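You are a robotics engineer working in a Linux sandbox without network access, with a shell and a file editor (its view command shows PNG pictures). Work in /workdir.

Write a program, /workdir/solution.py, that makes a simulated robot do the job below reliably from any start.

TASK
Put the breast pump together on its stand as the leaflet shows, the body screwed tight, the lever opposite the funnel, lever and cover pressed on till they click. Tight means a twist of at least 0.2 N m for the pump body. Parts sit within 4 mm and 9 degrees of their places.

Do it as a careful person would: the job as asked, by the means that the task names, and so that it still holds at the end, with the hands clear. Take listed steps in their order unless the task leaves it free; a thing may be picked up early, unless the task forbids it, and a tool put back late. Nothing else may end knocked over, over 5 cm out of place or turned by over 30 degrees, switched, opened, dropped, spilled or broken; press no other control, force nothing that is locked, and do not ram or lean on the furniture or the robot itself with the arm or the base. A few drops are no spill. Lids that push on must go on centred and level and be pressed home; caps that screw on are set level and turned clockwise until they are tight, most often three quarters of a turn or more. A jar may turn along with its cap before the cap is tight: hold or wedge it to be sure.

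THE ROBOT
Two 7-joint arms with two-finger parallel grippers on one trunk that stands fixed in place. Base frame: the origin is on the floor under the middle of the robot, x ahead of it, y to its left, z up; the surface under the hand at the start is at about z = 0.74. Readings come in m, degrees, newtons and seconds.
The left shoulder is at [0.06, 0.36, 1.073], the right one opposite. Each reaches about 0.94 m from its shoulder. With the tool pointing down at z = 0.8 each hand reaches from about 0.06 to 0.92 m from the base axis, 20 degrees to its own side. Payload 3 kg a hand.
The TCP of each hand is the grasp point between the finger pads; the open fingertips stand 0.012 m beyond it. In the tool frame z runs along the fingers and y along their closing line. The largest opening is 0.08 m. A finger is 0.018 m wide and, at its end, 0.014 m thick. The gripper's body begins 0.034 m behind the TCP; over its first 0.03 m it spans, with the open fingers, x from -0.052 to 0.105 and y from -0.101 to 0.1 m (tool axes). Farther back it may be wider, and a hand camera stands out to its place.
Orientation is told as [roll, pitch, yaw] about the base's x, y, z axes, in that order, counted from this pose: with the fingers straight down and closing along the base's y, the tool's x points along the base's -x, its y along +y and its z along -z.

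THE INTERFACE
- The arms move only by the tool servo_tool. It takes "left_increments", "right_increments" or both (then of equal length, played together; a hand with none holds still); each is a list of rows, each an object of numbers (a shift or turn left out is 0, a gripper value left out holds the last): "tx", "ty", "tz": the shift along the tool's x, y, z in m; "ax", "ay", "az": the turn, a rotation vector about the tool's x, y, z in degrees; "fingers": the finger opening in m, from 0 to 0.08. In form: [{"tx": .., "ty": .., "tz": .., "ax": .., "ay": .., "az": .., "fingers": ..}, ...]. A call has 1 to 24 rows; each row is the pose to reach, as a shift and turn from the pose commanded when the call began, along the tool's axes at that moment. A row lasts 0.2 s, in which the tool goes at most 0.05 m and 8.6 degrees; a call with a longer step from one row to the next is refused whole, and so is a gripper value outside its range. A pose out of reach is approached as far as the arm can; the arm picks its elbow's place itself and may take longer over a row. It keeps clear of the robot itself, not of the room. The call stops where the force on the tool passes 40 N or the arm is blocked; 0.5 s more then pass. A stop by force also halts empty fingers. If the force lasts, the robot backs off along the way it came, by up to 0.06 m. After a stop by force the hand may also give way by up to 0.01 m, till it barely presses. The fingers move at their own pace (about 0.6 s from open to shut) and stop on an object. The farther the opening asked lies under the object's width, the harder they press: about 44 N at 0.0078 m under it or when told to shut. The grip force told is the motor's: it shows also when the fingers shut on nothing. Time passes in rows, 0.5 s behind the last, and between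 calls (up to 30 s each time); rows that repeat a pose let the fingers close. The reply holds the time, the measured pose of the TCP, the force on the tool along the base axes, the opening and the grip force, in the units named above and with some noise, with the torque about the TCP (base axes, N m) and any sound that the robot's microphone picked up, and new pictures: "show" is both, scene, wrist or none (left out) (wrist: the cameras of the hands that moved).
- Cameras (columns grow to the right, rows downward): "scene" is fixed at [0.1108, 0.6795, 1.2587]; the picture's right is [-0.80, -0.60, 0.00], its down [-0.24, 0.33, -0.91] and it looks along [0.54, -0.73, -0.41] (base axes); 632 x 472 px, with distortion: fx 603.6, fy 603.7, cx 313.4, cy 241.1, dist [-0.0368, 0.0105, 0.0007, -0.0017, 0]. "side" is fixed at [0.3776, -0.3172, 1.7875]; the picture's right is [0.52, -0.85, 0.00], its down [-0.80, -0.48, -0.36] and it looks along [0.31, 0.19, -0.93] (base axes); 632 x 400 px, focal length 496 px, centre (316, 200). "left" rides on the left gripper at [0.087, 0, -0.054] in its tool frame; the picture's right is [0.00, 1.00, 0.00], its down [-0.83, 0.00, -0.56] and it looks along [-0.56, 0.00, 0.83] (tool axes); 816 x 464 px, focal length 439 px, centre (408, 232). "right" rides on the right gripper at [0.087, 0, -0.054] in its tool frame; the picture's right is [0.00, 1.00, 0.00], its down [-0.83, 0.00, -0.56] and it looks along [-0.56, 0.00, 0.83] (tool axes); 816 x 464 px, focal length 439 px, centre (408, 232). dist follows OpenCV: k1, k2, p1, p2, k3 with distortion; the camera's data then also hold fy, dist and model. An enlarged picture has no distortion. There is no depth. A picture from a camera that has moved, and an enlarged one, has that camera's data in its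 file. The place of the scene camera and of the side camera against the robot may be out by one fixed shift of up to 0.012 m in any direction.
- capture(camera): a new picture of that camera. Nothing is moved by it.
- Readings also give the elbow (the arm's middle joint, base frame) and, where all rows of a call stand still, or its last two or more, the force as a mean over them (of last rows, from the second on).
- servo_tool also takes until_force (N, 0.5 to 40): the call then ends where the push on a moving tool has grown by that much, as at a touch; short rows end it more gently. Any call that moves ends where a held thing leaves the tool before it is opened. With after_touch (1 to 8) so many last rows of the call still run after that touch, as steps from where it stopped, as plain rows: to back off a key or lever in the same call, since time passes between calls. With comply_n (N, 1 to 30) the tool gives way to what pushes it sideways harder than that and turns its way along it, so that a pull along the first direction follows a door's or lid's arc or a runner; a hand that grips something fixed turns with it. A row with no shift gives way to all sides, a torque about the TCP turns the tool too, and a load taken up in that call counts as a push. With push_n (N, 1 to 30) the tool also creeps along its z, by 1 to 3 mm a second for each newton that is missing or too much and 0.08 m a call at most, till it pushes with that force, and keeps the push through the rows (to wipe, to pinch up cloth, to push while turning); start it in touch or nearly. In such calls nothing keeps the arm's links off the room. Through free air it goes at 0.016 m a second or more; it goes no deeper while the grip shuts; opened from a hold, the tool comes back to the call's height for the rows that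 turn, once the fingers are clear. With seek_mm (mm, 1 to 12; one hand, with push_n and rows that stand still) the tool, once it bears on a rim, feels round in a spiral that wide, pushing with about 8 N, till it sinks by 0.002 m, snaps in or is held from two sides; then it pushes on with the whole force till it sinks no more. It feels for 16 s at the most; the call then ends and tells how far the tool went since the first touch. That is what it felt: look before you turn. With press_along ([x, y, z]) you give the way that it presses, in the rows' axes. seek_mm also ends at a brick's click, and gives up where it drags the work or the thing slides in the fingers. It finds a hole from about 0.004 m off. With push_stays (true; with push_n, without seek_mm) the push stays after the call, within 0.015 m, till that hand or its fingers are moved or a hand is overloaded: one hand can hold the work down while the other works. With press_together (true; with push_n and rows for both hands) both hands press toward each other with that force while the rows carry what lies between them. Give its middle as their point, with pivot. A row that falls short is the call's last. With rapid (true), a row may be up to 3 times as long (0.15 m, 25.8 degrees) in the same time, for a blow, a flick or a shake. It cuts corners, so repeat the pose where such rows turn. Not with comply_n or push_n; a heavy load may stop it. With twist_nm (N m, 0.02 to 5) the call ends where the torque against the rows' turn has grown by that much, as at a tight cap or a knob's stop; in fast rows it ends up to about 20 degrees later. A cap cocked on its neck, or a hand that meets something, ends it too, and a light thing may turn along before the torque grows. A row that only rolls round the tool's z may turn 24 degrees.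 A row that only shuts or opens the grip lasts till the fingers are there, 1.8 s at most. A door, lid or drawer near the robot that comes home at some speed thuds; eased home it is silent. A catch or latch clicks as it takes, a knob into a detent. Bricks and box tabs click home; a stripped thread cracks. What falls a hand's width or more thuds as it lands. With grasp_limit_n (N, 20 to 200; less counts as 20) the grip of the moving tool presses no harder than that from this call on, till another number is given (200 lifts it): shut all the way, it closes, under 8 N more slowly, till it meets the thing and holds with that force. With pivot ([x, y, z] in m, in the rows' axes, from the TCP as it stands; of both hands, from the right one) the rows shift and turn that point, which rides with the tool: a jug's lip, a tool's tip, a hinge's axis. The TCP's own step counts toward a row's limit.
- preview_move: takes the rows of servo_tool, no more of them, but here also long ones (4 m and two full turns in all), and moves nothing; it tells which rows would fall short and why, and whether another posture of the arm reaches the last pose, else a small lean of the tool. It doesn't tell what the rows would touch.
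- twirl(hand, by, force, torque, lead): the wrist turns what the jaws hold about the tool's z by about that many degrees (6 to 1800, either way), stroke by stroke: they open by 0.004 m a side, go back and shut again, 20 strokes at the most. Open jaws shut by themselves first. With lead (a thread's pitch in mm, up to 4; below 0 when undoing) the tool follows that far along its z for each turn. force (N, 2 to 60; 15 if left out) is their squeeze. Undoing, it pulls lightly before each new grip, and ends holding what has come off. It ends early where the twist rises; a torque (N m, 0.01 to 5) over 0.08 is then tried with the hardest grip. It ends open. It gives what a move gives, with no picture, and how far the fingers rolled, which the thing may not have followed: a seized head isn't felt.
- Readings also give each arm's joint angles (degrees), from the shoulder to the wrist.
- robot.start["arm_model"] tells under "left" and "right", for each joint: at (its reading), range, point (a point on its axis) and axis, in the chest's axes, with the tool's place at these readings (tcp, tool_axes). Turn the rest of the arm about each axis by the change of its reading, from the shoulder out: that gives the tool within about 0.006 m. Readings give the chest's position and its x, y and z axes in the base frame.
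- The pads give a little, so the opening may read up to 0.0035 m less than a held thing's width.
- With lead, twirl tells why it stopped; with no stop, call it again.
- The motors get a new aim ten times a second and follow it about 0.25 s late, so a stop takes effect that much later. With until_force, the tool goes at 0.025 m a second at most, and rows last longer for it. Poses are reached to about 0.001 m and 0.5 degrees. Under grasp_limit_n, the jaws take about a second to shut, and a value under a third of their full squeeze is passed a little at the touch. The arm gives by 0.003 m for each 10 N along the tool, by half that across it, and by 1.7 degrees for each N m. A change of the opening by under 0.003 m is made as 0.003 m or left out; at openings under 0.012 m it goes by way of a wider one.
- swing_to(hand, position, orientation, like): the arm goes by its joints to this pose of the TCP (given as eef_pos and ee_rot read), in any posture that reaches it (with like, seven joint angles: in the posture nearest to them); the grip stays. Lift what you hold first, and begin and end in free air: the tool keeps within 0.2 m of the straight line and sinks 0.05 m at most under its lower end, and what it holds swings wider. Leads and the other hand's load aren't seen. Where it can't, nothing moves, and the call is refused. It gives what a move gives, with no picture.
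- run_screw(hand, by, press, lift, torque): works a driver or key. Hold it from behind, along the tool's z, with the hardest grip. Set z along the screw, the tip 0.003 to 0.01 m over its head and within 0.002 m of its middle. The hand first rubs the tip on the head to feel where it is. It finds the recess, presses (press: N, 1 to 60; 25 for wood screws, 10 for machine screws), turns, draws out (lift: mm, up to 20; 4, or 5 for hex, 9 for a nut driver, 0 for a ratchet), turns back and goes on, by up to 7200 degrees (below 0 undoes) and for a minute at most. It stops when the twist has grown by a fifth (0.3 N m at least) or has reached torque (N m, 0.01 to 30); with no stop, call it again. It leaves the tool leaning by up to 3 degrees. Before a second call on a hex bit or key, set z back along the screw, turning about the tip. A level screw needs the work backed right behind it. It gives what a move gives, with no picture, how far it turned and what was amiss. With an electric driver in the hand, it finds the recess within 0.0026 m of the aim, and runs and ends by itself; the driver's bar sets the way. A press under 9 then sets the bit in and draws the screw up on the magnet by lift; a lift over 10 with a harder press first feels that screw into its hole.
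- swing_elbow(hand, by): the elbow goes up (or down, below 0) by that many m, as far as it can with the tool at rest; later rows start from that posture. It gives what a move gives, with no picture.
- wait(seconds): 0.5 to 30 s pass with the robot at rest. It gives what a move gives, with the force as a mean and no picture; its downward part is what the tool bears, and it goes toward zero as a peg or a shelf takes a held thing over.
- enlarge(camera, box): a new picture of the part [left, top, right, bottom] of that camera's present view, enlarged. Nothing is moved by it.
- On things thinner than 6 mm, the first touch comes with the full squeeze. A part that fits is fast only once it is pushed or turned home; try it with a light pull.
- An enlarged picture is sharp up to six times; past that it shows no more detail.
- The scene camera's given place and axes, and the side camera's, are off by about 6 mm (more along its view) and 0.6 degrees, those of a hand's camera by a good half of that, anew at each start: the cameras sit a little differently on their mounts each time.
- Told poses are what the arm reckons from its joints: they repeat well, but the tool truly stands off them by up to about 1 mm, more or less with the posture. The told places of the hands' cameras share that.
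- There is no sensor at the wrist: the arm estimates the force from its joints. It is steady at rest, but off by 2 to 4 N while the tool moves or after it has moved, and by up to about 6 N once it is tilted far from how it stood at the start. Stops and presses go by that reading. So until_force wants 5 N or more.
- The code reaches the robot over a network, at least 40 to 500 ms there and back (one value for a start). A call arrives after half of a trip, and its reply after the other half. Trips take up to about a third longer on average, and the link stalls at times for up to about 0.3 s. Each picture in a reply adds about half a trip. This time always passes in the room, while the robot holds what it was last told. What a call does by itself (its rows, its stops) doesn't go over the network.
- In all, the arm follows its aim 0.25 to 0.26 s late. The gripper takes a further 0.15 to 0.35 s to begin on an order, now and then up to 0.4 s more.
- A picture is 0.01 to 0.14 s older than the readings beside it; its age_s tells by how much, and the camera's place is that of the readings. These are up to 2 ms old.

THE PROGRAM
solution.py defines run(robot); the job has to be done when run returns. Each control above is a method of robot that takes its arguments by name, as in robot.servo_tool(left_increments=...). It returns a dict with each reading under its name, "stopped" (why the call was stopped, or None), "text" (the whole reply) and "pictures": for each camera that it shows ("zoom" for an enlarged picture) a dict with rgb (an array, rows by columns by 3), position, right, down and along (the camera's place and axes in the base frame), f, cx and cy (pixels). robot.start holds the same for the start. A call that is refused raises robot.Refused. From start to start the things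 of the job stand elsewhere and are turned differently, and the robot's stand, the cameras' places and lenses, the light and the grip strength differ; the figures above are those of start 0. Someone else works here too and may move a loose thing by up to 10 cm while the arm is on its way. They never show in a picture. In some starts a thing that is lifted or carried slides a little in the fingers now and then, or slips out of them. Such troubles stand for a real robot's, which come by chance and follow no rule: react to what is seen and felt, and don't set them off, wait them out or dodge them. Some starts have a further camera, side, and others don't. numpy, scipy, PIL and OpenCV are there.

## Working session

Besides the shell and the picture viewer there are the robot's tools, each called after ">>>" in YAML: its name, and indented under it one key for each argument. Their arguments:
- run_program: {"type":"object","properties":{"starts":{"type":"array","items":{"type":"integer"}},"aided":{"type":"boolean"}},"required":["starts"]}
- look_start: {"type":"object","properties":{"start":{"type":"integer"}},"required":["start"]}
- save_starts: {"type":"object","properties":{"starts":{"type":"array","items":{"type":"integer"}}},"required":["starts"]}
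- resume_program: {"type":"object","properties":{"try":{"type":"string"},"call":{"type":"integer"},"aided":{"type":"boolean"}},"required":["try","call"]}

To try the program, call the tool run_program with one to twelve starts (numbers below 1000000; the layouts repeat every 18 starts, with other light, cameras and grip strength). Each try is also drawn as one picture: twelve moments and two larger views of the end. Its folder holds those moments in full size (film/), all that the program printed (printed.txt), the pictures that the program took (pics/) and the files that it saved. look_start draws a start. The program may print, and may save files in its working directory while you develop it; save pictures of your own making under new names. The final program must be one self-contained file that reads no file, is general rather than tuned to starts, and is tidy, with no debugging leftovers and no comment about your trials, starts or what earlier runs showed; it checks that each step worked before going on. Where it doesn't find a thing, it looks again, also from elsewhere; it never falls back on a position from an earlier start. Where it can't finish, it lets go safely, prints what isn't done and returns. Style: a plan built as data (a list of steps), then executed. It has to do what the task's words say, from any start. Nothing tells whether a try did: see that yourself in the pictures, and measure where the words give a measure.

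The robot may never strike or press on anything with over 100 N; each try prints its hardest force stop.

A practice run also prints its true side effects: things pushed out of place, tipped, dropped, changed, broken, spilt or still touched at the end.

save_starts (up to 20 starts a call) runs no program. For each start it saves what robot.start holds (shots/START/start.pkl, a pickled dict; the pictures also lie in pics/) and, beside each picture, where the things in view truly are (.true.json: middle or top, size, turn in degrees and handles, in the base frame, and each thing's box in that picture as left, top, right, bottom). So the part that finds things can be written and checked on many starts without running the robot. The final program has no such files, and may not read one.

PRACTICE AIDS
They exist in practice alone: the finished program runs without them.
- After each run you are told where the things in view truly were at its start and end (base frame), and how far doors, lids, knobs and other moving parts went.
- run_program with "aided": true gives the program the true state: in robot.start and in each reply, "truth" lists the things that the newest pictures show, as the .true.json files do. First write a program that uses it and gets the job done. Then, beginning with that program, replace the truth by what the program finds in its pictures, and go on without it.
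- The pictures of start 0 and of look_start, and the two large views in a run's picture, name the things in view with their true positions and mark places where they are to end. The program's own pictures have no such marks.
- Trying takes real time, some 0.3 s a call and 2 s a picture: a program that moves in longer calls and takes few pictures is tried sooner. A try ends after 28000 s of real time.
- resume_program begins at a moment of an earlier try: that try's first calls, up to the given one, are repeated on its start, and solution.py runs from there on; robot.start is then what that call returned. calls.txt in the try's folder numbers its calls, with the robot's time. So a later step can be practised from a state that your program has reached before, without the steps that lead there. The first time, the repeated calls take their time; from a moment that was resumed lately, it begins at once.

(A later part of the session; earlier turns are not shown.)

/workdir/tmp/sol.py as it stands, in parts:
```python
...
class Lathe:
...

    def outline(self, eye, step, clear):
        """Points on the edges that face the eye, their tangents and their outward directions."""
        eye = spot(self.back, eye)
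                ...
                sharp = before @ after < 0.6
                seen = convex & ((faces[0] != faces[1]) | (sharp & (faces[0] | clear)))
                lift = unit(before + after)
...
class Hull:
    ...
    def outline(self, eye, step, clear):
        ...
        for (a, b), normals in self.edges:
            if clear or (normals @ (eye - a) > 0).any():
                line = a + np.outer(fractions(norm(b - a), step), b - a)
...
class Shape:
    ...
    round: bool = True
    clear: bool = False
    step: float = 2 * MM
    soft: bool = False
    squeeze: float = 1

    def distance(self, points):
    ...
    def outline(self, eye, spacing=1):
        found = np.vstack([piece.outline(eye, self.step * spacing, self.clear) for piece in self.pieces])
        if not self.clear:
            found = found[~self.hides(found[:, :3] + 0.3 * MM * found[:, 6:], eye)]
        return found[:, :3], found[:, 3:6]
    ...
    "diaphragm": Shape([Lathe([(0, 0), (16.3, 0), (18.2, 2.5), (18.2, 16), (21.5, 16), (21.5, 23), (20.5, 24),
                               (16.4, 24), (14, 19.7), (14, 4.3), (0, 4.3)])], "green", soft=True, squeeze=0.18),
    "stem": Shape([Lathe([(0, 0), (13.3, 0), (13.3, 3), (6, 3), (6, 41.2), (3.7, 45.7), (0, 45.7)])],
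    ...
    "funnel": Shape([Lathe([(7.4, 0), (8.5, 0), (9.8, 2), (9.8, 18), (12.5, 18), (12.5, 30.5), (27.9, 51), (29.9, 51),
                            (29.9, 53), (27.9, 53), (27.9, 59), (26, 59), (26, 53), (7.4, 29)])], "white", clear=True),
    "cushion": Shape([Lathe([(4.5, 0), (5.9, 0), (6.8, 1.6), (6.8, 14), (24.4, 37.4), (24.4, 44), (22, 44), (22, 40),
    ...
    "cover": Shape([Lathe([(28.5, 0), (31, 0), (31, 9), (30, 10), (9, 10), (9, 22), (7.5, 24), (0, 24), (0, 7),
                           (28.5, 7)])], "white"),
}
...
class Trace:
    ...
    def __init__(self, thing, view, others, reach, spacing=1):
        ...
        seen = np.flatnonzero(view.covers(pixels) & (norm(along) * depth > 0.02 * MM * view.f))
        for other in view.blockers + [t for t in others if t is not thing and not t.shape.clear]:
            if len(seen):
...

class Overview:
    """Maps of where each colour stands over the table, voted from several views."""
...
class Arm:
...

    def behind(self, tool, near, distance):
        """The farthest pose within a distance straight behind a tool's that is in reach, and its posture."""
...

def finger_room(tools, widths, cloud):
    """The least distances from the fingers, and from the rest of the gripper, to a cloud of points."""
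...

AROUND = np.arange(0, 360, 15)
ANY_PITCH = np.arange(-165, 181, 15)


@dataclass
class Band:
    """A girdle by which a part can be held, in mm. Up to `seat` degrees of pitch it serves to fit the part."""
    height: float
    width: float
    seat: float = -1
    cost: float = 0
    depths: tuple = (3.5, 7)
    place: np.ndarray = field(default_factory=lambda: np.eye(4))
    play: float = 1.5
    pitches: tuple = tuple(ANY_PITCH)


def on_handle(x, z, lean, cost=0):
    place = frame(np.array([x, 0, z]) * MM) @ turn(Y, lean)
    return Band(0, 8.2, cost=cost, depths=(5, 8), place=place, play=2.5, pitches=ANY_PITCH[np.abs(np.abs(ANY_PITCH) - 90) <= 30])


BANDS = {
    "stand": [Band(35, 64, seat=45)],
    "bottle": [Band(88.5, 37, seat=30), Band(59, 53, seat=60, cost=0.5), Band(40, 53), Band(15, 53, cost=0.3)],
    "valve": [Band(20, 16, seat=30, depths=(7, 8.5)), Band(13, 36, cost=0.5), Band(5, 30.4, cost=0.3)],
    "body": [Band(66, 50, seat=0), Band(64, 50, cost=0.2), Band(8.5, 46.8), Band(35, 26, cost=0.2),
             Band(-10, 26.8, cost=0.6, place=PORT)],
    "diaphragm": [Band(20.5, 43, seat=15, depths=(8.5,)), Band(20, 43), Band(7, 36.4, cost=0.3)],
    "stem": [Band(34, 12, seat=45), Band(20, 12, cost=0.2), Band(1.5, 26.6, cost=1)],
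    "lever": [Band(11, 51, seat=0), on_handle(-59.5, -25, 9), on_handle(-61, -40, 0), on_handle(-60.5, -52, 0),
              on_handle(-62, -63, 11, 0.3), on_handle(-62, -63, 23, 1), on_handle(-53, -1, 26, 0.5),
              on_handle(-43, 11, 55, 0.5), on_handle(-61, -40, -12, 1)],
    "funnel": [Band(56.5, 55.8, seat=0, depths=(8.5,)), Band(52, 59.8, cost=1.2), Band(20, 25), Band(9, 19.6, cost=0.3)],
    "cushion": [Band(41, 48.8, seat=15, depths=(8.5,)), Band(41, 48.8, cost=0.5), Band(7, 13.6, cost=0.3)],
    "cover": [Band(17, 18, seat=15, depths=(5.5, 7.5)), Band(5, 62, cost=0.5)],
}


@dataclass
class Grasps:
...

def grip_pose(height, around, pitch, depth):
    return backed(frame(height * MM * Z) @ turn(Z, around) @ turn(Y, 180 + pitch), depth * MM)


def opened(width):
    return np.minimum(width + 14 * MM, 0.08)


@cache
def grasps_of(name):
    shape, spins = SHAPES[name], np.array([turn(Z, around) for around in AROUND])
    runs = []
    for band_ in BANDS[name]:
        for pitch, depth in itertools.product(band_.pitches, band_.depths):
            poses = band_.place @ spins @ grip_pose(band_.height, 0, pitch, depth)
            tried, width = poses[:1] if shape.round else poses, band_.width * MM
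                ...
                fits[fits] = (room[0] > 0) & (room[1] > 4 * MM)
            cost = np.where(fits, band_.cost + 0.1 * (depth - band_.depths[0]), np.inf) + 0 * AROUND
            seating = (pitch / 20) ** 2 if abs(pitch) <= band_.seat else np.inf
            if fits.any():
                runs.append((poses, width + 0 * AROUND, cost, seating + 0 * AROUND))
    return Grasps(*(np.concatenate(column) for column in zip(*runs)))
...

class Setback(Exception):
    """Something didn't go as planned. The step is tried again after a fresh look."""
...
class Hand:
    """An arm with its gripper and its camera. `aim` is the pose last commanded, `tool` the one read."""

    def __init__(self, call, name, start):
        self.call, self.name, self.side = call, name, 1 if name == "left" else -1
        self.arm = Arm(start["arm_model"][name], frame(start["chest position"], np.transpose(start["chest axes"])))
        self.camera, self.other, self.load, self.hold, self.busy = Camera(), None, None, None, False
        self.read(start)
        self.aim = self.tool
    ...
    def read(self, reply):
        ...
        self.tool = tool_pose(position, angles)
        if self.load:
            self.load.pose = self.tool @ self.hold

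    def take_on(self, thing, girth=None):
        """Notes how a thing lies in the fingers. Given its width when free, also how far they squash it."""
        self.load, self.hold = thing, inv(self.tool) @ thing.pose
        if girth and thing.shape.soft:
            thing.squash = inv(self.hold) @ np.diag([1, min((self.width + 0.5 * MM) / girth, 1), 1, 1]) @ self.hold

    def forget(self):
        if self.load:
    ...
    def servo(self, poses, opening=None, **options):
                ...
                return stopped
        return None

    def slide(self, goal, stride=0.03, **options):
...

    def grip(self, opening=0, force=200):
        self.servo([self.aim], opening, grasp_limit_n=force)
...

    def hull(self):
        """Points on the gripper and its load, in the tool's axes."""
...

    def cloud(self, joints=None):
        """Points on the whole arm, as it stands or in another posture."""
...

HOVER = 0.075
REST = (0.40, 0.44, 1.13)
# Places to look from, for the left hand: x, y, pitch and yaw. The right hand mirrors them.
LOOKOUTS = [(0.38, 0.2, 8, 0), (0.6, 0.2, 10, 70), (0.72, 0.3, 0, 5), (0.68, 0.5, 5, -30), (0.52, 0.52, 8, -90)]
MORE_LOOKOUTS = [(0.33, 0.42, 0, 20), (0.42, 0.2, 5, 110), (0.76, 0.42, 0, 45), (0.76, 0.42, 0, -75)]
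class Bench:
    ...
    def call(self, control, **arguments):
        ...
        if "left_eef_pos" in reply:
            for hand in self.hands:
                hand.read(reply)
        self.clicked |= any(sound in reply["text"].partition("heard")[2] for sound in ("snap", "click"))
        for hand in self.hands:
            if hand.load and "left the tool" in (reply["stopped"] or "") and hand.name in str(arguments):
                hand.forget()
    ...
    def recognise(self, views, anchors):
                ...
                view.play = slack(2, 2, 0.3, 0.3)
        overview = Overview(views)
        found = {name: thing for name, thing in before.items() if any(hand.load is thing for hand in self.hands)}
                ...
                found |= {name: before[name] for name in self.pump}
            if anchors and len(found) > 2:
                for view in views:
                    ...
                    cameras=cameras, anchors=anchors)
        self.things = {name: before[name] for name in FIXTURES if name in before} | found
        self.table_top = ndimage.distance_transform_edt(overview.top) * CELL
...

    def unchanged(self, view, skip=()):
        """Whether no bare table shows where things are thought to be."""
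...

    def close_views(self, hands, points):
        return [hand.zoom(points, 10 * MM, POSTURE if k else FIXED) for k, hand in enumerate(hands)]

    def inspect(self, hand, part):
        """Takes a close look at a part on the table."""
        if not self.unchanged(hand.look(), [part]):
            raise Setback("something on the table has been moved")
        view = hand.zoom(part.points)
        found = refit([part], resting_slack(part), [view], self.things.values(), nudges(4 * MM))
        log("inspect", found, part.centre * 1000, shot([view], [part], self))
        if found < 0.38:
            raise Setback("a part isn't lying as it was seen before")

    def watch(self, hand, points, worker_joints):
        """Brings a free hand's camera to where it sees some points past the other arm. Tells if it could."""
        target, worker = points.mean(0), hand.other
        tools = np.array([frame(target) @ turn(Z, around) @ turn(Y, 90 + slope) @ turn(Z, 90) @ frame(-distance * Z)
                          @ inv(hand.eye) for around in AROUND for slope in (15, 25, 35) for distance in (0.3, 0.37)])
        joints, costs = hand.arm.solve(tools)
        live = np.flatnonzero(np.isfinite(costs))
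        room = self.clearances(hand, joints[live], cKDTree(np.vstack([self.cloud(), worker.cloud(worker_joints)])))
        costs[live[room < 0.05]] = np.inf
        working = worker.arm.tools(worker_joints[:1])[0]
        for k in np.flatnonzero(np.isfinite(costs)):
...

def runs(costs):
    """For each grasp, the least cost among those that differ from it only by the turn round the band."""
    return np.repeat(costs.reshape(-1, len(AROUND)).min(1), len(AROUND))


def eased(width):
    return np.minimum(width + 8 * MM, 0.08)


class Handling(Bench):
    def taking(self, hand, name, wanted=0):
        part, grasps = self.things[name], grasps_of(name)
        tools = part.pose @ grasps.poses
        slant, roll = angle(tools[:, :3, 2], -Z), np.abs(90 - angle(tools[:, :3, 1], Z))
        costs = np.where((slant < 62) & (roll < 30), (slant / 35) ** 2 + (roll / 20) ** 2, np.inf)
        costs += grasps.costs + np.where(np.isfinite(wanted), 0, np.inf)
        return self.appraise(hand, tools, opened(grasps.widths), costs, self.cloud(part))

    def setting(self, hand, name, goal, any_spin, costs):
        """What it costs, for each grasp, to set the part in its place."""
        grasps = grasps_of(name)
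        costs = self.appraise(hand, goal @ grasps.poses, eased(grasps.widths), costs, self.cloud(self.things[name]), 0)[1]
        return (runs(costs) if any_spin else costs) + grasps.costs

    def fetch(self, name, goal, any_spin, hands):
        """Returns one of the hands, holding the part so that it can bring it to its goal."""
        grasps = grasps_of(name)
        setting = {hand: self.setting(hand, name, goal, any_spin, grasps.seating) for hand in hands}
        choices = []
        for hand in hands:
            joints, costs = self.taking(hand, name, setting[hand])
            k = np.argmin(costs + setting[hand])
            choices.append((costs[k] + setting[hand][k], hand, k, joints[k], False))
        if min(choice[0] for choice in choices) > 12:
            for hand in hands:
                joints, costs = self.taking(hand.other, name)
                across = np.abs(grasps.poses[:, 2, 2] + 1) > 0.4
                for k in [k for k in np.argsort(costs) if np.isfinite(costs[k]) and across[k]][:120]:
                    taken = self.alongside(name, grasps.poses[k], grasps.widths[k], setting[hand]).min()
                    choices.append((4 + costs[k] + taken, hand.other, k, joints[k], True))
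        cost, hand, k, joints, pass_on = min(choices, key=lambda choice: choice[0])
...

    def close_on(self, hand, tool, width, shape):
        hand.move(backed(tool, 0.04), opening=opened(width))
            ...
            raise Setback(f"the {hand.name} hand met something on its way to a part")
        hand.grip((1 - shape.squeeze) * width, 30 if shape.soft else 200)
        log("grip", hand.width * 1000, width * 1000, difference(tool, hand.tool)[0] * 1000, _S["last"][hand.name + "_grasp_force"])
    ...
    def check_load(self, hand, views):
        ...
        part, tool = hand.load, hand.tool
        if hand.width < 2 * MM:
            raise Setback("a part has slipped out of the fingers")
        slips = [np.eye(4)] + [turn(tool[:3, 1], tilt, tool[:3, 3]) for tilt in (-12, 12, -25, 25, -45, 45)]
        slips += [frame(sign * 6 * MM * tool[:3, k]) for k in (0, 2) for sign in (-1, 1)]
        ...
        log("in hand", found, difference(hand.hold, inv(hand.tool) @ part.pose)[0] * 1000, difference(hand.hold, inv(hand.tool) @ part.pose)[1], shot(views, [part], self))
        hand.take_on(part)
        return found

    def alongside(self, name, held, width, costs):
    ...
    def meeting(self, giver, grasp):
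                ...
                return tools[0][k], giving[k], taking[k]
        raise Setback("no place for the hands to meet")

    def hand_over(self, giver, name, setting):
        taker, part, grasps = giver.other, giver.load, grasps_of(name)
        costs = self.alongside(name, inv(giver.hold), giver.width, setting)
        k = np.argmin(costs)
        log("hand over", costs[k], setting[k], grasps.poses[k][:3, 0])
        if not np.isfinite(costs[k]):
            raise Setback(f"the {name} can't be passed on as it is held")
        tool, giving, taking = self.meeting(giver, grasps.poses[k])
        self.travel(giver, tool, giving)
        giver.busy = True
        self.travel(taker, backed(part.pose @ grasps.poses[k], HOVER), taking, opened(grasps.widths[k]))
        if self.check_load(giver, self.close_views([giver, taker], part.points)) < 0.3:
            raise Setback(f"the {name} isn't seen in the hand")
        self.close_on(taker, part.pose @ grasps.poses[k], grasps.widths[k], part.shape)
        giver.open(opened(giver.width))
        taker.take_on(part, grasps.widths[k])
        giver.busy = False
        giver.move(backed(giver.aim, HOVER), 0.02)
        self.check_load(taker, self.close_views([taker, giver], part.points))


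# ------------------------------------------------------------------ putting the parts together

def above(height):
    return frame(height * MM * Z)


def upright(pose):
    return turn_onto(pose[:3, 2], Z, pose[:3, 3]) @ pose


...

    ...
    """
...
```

View /workdir/tmp/a.png

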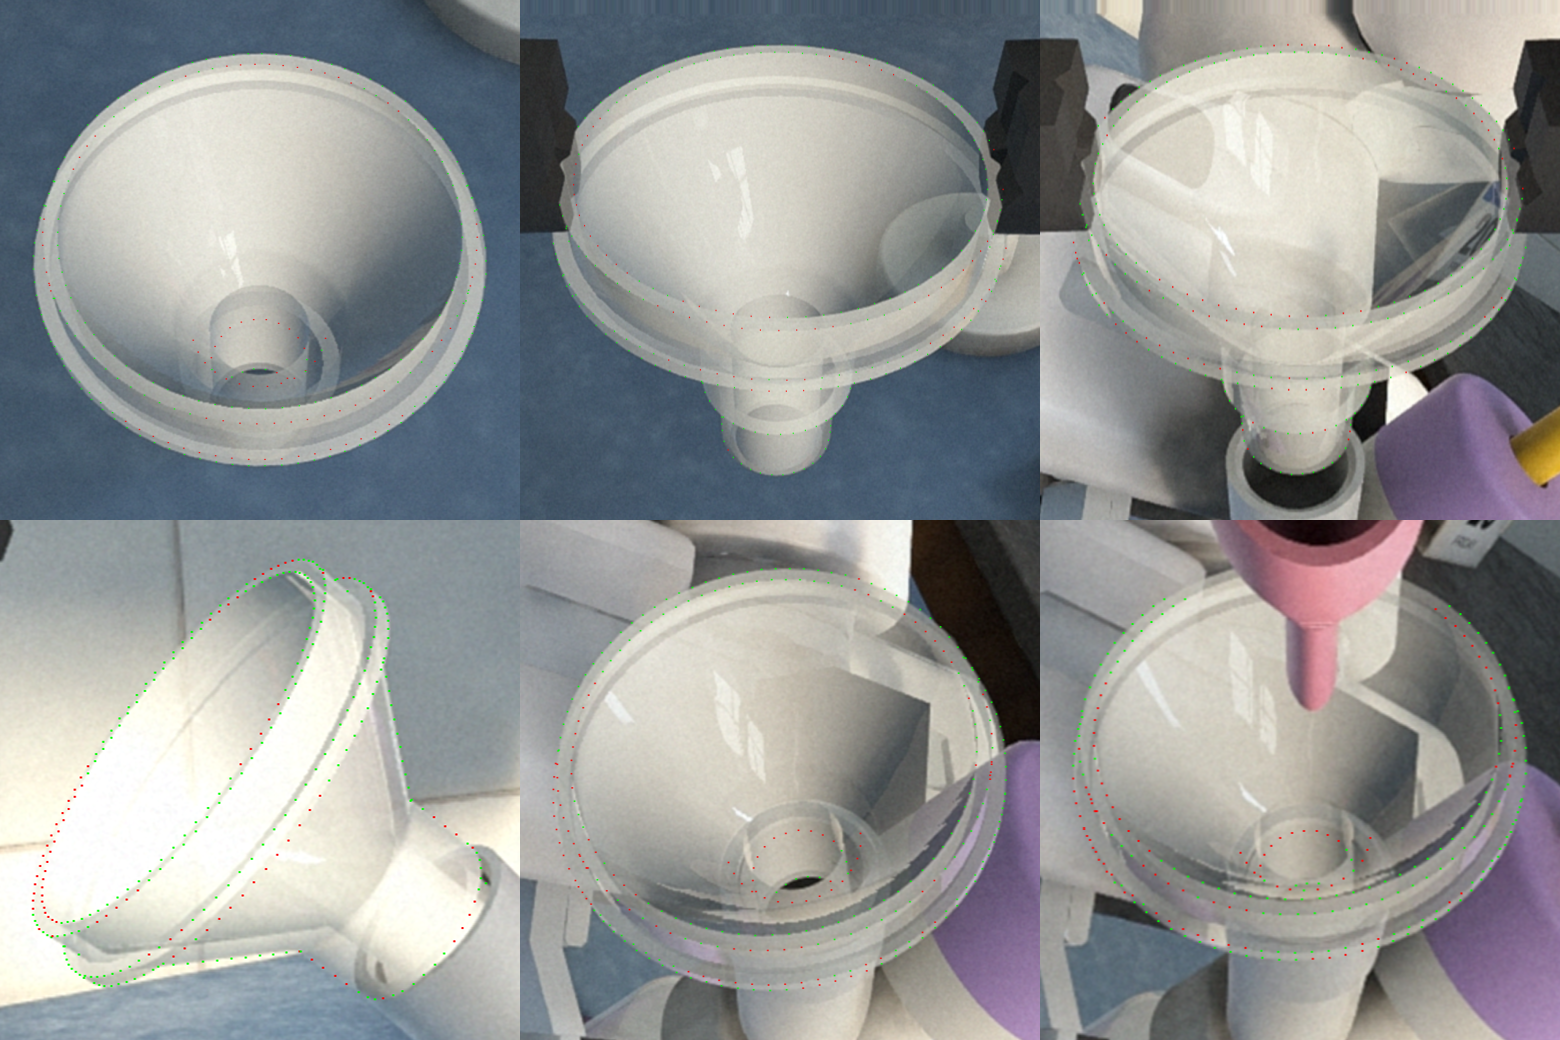

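```bash
cd /workdir && cp -r src tmp/src_v1 && cd dev && python3 - <<'E'
from ed import ed
ed('a','''    def outline(self, eye, step, clear):
        """Points''','''    def outline(self, eye, step):
        """Points''','(sharp & (faces[0] | clear))','(sharp & faces[0])','def outline(self, eye, step, clear):','def outline(self, eye, step):',
'if clear or (normals','if (normals','''    clear: bool = False
''','','''    squeeze: float = 1
''','','''self.step * spacing, self.clear) for piece in self.pieces])
        if not self.clear:
            found =''','''self.step * spacing) for piece in self.pieces])
        found =''')
ed('b','"white", clear=True)','"white")',', squeeze=0.18','')
ed('c','if t is not thing and not t.shape.clear]','if t is not thing]')
ed('d','''class Overview:''','''def share_of(colours, thing, view, labels):
    """How much of a thing's place in a view has one of the colours; nothing, if too little of it shows."""
    inside = labels[ndimage.binary_erosion(silhouette(view, [thing], 0), iterations=2) & (labels > 0)]
    return np.isin(inside, [LABEL[colour] for colour in colours]).mean() if len(inside) > 150 else 0


def vanished(thing, view, labels):
    return share_of(["table"], thing, view, labels) > 0.6


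class Overview:''')
ed('e',('AROUND = np.arange','BANDS = {'),'''AROUND = np.arange(0, 360, 15)
SPINS = np.array([turn(Z, around) for around in np.arange(0, 360, 7.5)])
ANY_PITCH = tuple(range(-165, 181, 15))
ACROSS = tuple(pitch for pitch in ANY_PITCH if 60 <= abs(pitch) <= 120)


def grip_pose(height, around, pitch, depth):
    return backed(frame(height * MM * Z) @ turn(Z, around) @ turn(Y, 180 + pitch), depth * MM)


@dataclass
class Band:
    """A girdle by which a part can be held, in mm. Up to `seat` degrees of pitch it serves to fit the part.

    The fingers close across the girdle or, if `rim` gives its radius, on its two faces.
    """
    height: float
    width: float
    seat: float = -1
    cost: float = 0
    depths: tuple = (3.5, 7)
    place: np.ndarray = field(default_factory=lambda: np.eye(4))
    play: float = 1.5
    pitches: tuple = ANY_PITCH
    rim: float = 0

    def poses(self, pitch, depth):
        if self.rim:
            edge = frame((self.rim * MM, 0, self.height * MM)) @ turn(X, 90 * np.sign(pitch))
            return SPINS @ edge @ grip_pose(0, 0, abs(pitch), depth)
        return self.place @ SPINS @ grip_pose(self.height, 0, pitch, depth)


def on_handle(x, z, lean, cost=0):
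    place = frame(np.array([x, 0, z]) * MM) @ turn(Y, lean)
    return Band(0, 8.2, cost=cost, depths=(5, 8), place=place, play=2.5, pitches=ACROSS)


def on_rim(radius, low, high):
    return Band((low + high) / 2, high - low, cost=1.5, depths=(0, 6), pitches=ACROSS, rim=radius)


''','Band(-10, 26.8, cost=0.6, place=PORT)]','Band(-10, 26.8, cost=0.6, place=PORT), on_rim(21, 0, 18), on_rim(21, 57, 80)]',
'on_handle(-43, 11, 55, 0.5), on_handle(-61, -40, -12, 1)]','on_handle(-61, -40, -12, 1), on_rim(23, 0, 22.8)]',
'''def grip_pose(height, around, pitch, depth):
    return backed(frame(height * MM * Z) @ turn(Z, around) @ turn(Y, 180 + pitch), depth * MM)


def opened(width):
    return np.minimum(width + 14 * MM, 0.08)
''','''def opened(width):
    return np.minimum(width + 14 * MM, 0.08)


def eased(width):
    return np.minimum(width + 8 * MM, 0.08)
''','''    shape, spins = SHAPES[name], np.array([turn(Z, around) for around in AROUND])
    runs = []
''','''    shape, runs = SHAPES[name], []
''','poses = band_.place @ spins @ grip_pose(band_.height, 0, pitch, depth)','poses = band_.poses(pitch, depth)',
'np.inf) + 0 * AROUND','np.inf)','runs.append((poses, width + 0 * AROUND, cost, seating + 0 * AROUND))','runs.append((poses, *(np.full(len(poses), value) for value in (width, cost, seating))))')
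ed('f','''        self.camera, self.other, self.load, self.hold, self.busy = Camera(), None, None, None, False
''','''        self.camera, self.other, self.busy = Camera(), None, False
        self.load, self.hold, self.girth = None, None, 0
''','''    """An arm with its gripper and its camera. `aim` is the pose last commanded, `tool` the one read."""
''','''    """An arm with its gripper and its camera.

    `aim` is the pose last commanded and `tool` the one read. `load` is the part carried, `hold` its pose in the
    tool's axes, and `girth` the free width of what is gripped. A hand that is `busy` doesn't make way.
    """
''',('''        if self.load:
            self.load.pose = self.tool @ self.hold''','''    def forget'''),'''        if self.load:
            self.load.pose = self.tool @ self.hold
            if self.load.shape.soft:
                squeezed = min((self.width + 0.5 * MM) / self.girth, 1)
                self.load.squash = inv(self.hold) @ np.diag([1, squeezed, 1, 1]) @ self.hold

    def take_on(self, thing):
        self.load, self.hold = thing, inv(self.tool) @ thing.pose

''',('''    def grip(self''','''    def hull'''),'''    def grip(self, girth, shape):
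        self.girth = girth
        self.servo([self.aim], 0, grasp_limit_n=30 if shape.soft else 200)

    def open(self, width):
        self.forget()
        self.girth = 0
        self.servo([self.aim], width)

    def draw_back(self, distance):
        self.slide(self.arm.behind(self.aim, self.joints, 0.02)[0], 0.01)
        self.slide(self.arm.behind(self.aim, self.joints, distance - 0.02)[0])
        self.busy = False

    def let_go(self, distance=HOVER, opening=0):
        """Takes the strain off the arm, opens the fingers and draws them back."""
        if not close_to(self.aim, self.tool, 1, 1):
            self.slide(self.tool, 3 * MM)
        self.open(max(opening, eased(self.girth), eased(self.width + 2 * MM)))
        self.draw_back(distance)

''','''class Setback''','''HOVER = 0.075


class Setback''')
ed('g','''HOVER = 0.075
''','',('''        for hand in self.hands:
            if hand.load and "left''','''    def cloud'''),'''        if "left the tool" in (reply["stopped"] or ""):
            self.call("wait", seconds=1)
        for hand in self.hands:
            if hand.load and hand.width < 0.25 * hand.girth:
                raise self.lost(hand.load, "has slipped out of the fingers")
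        return reply

    def lost(self, part, how):
        """Forgets where a part is, and returns the setback."""
        name = next(name for name, thing in self.things.items() if thing is part)
        if name not in self.pump:
            del self.things[name]
        for hand in self.hands:
            if hand.load is part:
                hand.forget()
        return Setback(f"the {name} {how}")

''','''            for hand in self.hands:
                if not hand.load:
                    self.travel(hand, tool_pose((x, y * hand.side, 1.15), (0, pitch, yaw * hand.side)), opening=0.08)
                    views.append(hand.look())
''','''            for hand in self.hands:
                self.travel(hand, tool_pose((x, y * hand.side, 1.15), (0, pitch, yaw * hand.side)), opening=0.08)
                views.append(hand.look())
''',('''        overview = Overview(views)''','''            if anchors and len'''),'''        overview, found = Overview(views), {}
        unmoved = {name: thing for name, thing in before.items()
                   if not any(vanished(thing, view, labels) for view, labels in zip(views, overview.labels))}
        for names in (["leaflet"], ["block", "post", "stand"], list(SHAPES)):
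            found |= find([name for name in names if name not in found], overview, list(found.values()))
            if self.pump and names[-1] == "stand":
                self.follow_stand(found.get("stand"), views)
                found |= {name: before[name] for name in self.pump}
''','''self.things = {name: before[name] for name in FIXTURES if name in before} | found''','''self.things = unmoved | found''',
('''    def unchanged''','''    def close_views'''),'',
('''    def inspect''','''    def watch'''),'''    def inspect(self, hand, part):
        """Takes a close look at a part and at what is round it. Tells whether it lies as expected."""
        view, expected = hand.look(), part.pose
        labels = colour_labels(view)
        for thing in self.things.values():
            if thing is not part and vanished(thing, view, labels):
                log("changed", shot([view], list(self.things.values()), self))
                raise self.lost(thing, "has been moved")
        view, foot = hand.zoom(part.points), frame(np.r_[part.centre[:2], TABLE])
        other_rests = [foot @ turn(Z, spin) @ rest @ inv(part.pose) for rest in part.shape.rests
                       for spin in ([0] if part.shape.round and abs(rest[2, 2]) > 0.999 else AROUND[::2])]
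        found = refit([part], resting_slack(part), [view], self.things.values(), nudges(4 * MM))
        if found < 0.5:
            found = refit([part], LYING, [view], self.things.values(), nudges(10 * MM) + other_rests)
        log("inspect", found, part.centre * 1000, shot([view], [part], self))
        if found < 0.38:
            raise self.lost(part, "isn't where it was")
        return close_to(expected, part.pose, 8, 15)

''')
ed('h',('def runs','    def close_on'),'''def runs(costs):
    """For each grasp, the least cost among those that differ from it only by the turn round the band."""
    return np.repeat(costs.reshape(-1, len(SPINS)).min(1), len(SPINS))


def cheapest(choices):
    return min(choices, key=lambda choice: choice[0], default=[np.inf])


class Handling(Bench):
    def holder(self):
        return next((hand for hand in self.hands if hand.load), None)

    def taking(self, hand, name, wanted=0):
        """What it costs, for each grasp that has a finite cost in `wanted`, to take a part from where it lies."""
        part, grasps = self.things[name], grasps_of(name)
        tools = part.pose @ grasps.poses
        slant, roll = angle(tools[:, :3, 2], -Z), np.abs(90 - angle(tools[:, :3, 1], Z))
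        costs = np.where((slant < 62) & (roll < 40), (slant / 35) ** 2 + (roll / 20) ** 2, np.inf)
        costs += grasps.costs + np.where(np.isfinite(wanted), 0, np.inf)
        return self.appraise(hand, tools, opened(grasps.widths), costs, self.cloud(part))

    def setting(self, hand, name, goals):
        """What it costs, for each grasp, to set a part in its place. Several goals differ only by their spin."""
        grasps, cloud = grasps_of(name), self.cloud(self.things[name])
        costs = self.appraise(hand, goals[0] @ grasps.poses, eased(grasps.widths), grasps.seating, cloud, 0)[1]
        return (runs(costs) if len(goals) > 1 else costs) + grasps.costs

    def bringing(self, hand, goals, costs=0):
        """The least cost of putting the load at one of the goals, the tool's pose there and the posture before it."""
        tools = goals @ inv(hand.hold)
        joints, costs = self.appraise(hand, tools, eased(hand.girth), costs + np.zeros(len(tools)), self.cloud(), -3 * MM)
        return cheapest(zip(costs + np.abs(joints - hand.joints).max(1) / 300, tools, joints))

    def fetch(self, name, goals, hands):
        """Gets a part into one of the hands so that it can be set at a goal. Returns that hand, its pose and posture."""
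        grasps = grasps_of(name)
        for _ in range(8):
            setting = {hand: self.setting(hand, name, goals) if hand in hands else grasps.costs + np.inf
                       for hand in self.hands}
            hand = self.holder() or self.pick(name, setting)
            if hand:
                held = hand.hold @ grasps.poses[np.isfinite(setting[hand])]
                cost, tool, joints = self.bringing(hand, goals)
                if np.isfinite(cost) and ((norm(held[:, :3, 3]) < 0.015) & (angle(held[:, :3, 2], Z) < 25)).any():
                    return hand, tool, joints
                if not self.hand_over(hand, name, setting[hand.other]):
                    self.put_aside(hand)
        raise Setback(f"no good hold on the {name} was found")

    def pick(self, name, setting):
        """Picks a part up: to set it in its place, else to pass it on, else to lay it somewhere handier."""
        part, grasps, choices = self.things[name], grasps_of(name), []
        for hand in self.hands:
            joints, costs = self.taking(hand, name, setting[hand])
            k = np.argmin(costs + setting[hand])
            choices.append((costs[k] + setting[hand][k], hand, k, joints[k]))
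        for hand in self.hands if cheapest(choices)[0] > 12 else ():
            joints, costs = self.taking(hand, name)
            order = np.argsort(costs)[:np.isfinite(costs).sum()]
            choices += [(20 + costs[k], hand, k, joints[k]) for k in order[:1]]
            for k in order[grasps.poses[order, 2, 2] > -0.6][:120]:
                taken = self.alongside(name, grasps.poses[k], grasps.widths[k], setting[hand.other]).min()
                choices.append((4 + costs[k] + taken, hand, k, joints[k]))
        cost, hand, k, joints = cheapest(choices)
        log("fetch", name, hand.name, cost, grasps.widths[k], grasps.poses[k][:3, 3] * 1000, grasps.poses[k][:3, 2], [s.min() for s in setting.values()])
        if not np.isfinite(cost):
            raise Setback(f"the {name} can't be reached")
        self.travel(hand, backed(part.pose @ grasps.poses[k], HOVER), joints, opened(grasps.widths[k]))
        if not self.inspect(hand, part):
            return None
        self.close_on(hand, part.pose @ grasps.poses[k], grasps.widths[k], part.shape)
        hand.take_on(part)
        up = Z if part.points[:, 2].min() < TABLE + 0.08 else part.pose[:3, 2]
        hand.move(frame(0.012 * up) @ hand.aim, 6 * MM)
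        hand.move(hand.arm.toward(hand.aim, hand.joints, 0.05 * up)[0], 0.02)
        self.check_load(hand, self.close_views([hand], part.points))
        return hand

''','''hand.grip((1 - shape.squeeze) * width, 30 if shape.soft else 200)''','''hand.grip(width, shape)''',
'''        if hand.width < 2 * MM:
            raise Setback("a part has slipped out of the fingers")
''','','''        hand.take_on(part)
        return found
''','''        if found < 0.33:
            raise Setback("the part in the hand can't be made out")
        hand.take_on(part)
''','''        raise Setback("no place for the hands to meet")
''','''        return None
''',('''    def hand_over''',None),'''    def hand_over(self, giver, name, setting):
        """Passes the load to the other hand, if that can then set it in its place. Tells whether it did."""
        taker, part, grasps = giver.other, giver.load, grasps_of(name)
        costs = self.alongside(name, inv(giver.hold), giver.girth, setting)
        cost, grasp, width = cheapest(zip(costs, grasps.poses, grasps.widths))
        log("hand over", cost, grasp[:3, 0])
        meeting = np.isfinite(cost) and self.meeting(giver, grasp)
        if not meeting:
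            return False
        tool, giving, taking = meeting
        self.travel(giver, tool, giving)
        giver.busy = True
        self.travel(taker, backed(part.pose @ grasp, HOVER), taking, opened(width))
        self.check_load(giver, self.close_views([giver, taker], part.points))
        self.close_on(taker, part.pose @ grasp, width, part.shape)
        giver.open(opened(giver.girth))
        taker.take_on(part)
        giver.draw_back(HOVER)
        self.check_load(taker, self.close_views([taker, giver], part.points))
        return True

    def free_spot(self, part):
        """A place on the table that both arms reach well, with room round it."""
        spots = np.vstack([part.centre[:2], np.mgrid[0.38:0.76:0.01, -0.26:0.27:0.01].reshape(2, -1).T])
        free = cKDTree(self.cloud(part)[:, :2]).query(spots)[0]
        inland = ndimage.map_coordinates(self.table_top, ((spots - CORNER) / CELL).T[::-1], order=0)
        reach = np.max([norm(spots - hand.arm.points[0, :2]) for hand in self.hands], axis=0)
        merit = (np.minimum(free, 0.15) + 0.3 * np.minimum(inland, 0.15) - 1.5 * norm(spots - (0.55, 0)) ** 2
                 - 3 * np.maximum(reach - 0.73, 0) - (np.minimum(free, inland) < part.shape.radius + 0.015))
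        merit[0] += 0.025
        return frame(np.r_[spots[np.argmax(merit)], TABLE])

    def lay_down(self, hand, tool, joints):
        """Lowers the load till the table bears it, and lets go."""
        part = hand.load
        self.travel(hand, frame(0.07 * Z) @ tool, joints)
        unloaded = hand.force
        hand.move(frame(0.025 * Z) @ tool, 0.015)
        hand.slide(tool, 4 * MM, until_force=14)
        self.push(hand, -Z, 5, unloaded, hand.tool[2, 3] - tool[2, 3] + 3 * MM)
        hand.let_go()
        part.pose = frame((TABLE - part.points[:, 2].min()) * Z) @ part.pose

    def put_aside(self, hand):
        """Lays the load on a free spot: upright if it can, else in another rest, else as it hangs."""
        shape, spot_ = hand.load.shape, self.free_spot(hand.load)
        hanging = frame(rotation=FINGERS_DOWN) @ hand.hold
        hanging = frame(-np.r_[spot(hanging, shape.centre)[:2], carry(hanging, shape.points)[:, 2].min()]) @ hanging
        rests = [(12, hanging)] + [(3 * (rest[2, 2] < 0.999), rest @ spin) for rest in shape.rests
                                   for spin in (SPINS if shape.round and abs(rest[2, 2]) < 0.999 else SPINS[:1])]
        goals = np.concatenate([spot_ @ SPINS[::4] @ rest for _, rest in rests])
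        slant = angle((goals @ inv(hand.hold))[:, :3, 2], -Z)
        costs = np.repeat([cost for cost, _ in rests], len(SPINS[::4])) + np.where(slant < 65, (slant / 35) ** 2, np.inf)
        cost, tool, joints = self.bringing(hand, goals, costs)
        log("aside", cost, spot_[:3, 3])
        if not np.isfinite(cost):
            raise Setback("there is no room to put a part down")
        self.lay_down(hand, tool, joints)

    def push(self, hand, direction, force, unloaded, farthest):
        """Leans along a direction till the arm bears that force or something clicks."""
        start = hand.tool[:3, 3]
        for _ in range(25):
            missing, gone = force - (unloaded - hand.force) @ direction, (hand.tool[:3, 3] - start) @ direction
            log("push", force - missing, gone * 1000, "give", (hand.aim - hand.tool)[:3, 3] @ direction * 1000, hand.force - unloaded, hand.width * 1000)
            if missing < 2 or gone > farthest or self.clicked:
                break
            goal = frame(min(0.33 * missing, 3) * MM * direction) @ hand.aim
            if hand.servo(straight(hand.aim, goal, 2 * MM) + [goal] * 2):
                break


''')
ed('e',('    def behind','def finger_room'),'''    def toward(self, tool, near, shift):
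        """A pose shifted as far along a way as the arm reaches, and the posture there."""
        tools = np.array([frame(share * shift) @ tool for share in np.linspace(1, 0, 11)])
        joints, costs = self.solve(tools, near)
        k = np.argmax(np.isfinite(costs))
        return tools[k], joints[k]

    def behind(self, tool, near, distance):
        return self.toward(tool, near, -distance * tool[:3, 2])


''')
E
```

```text
(no output)
```

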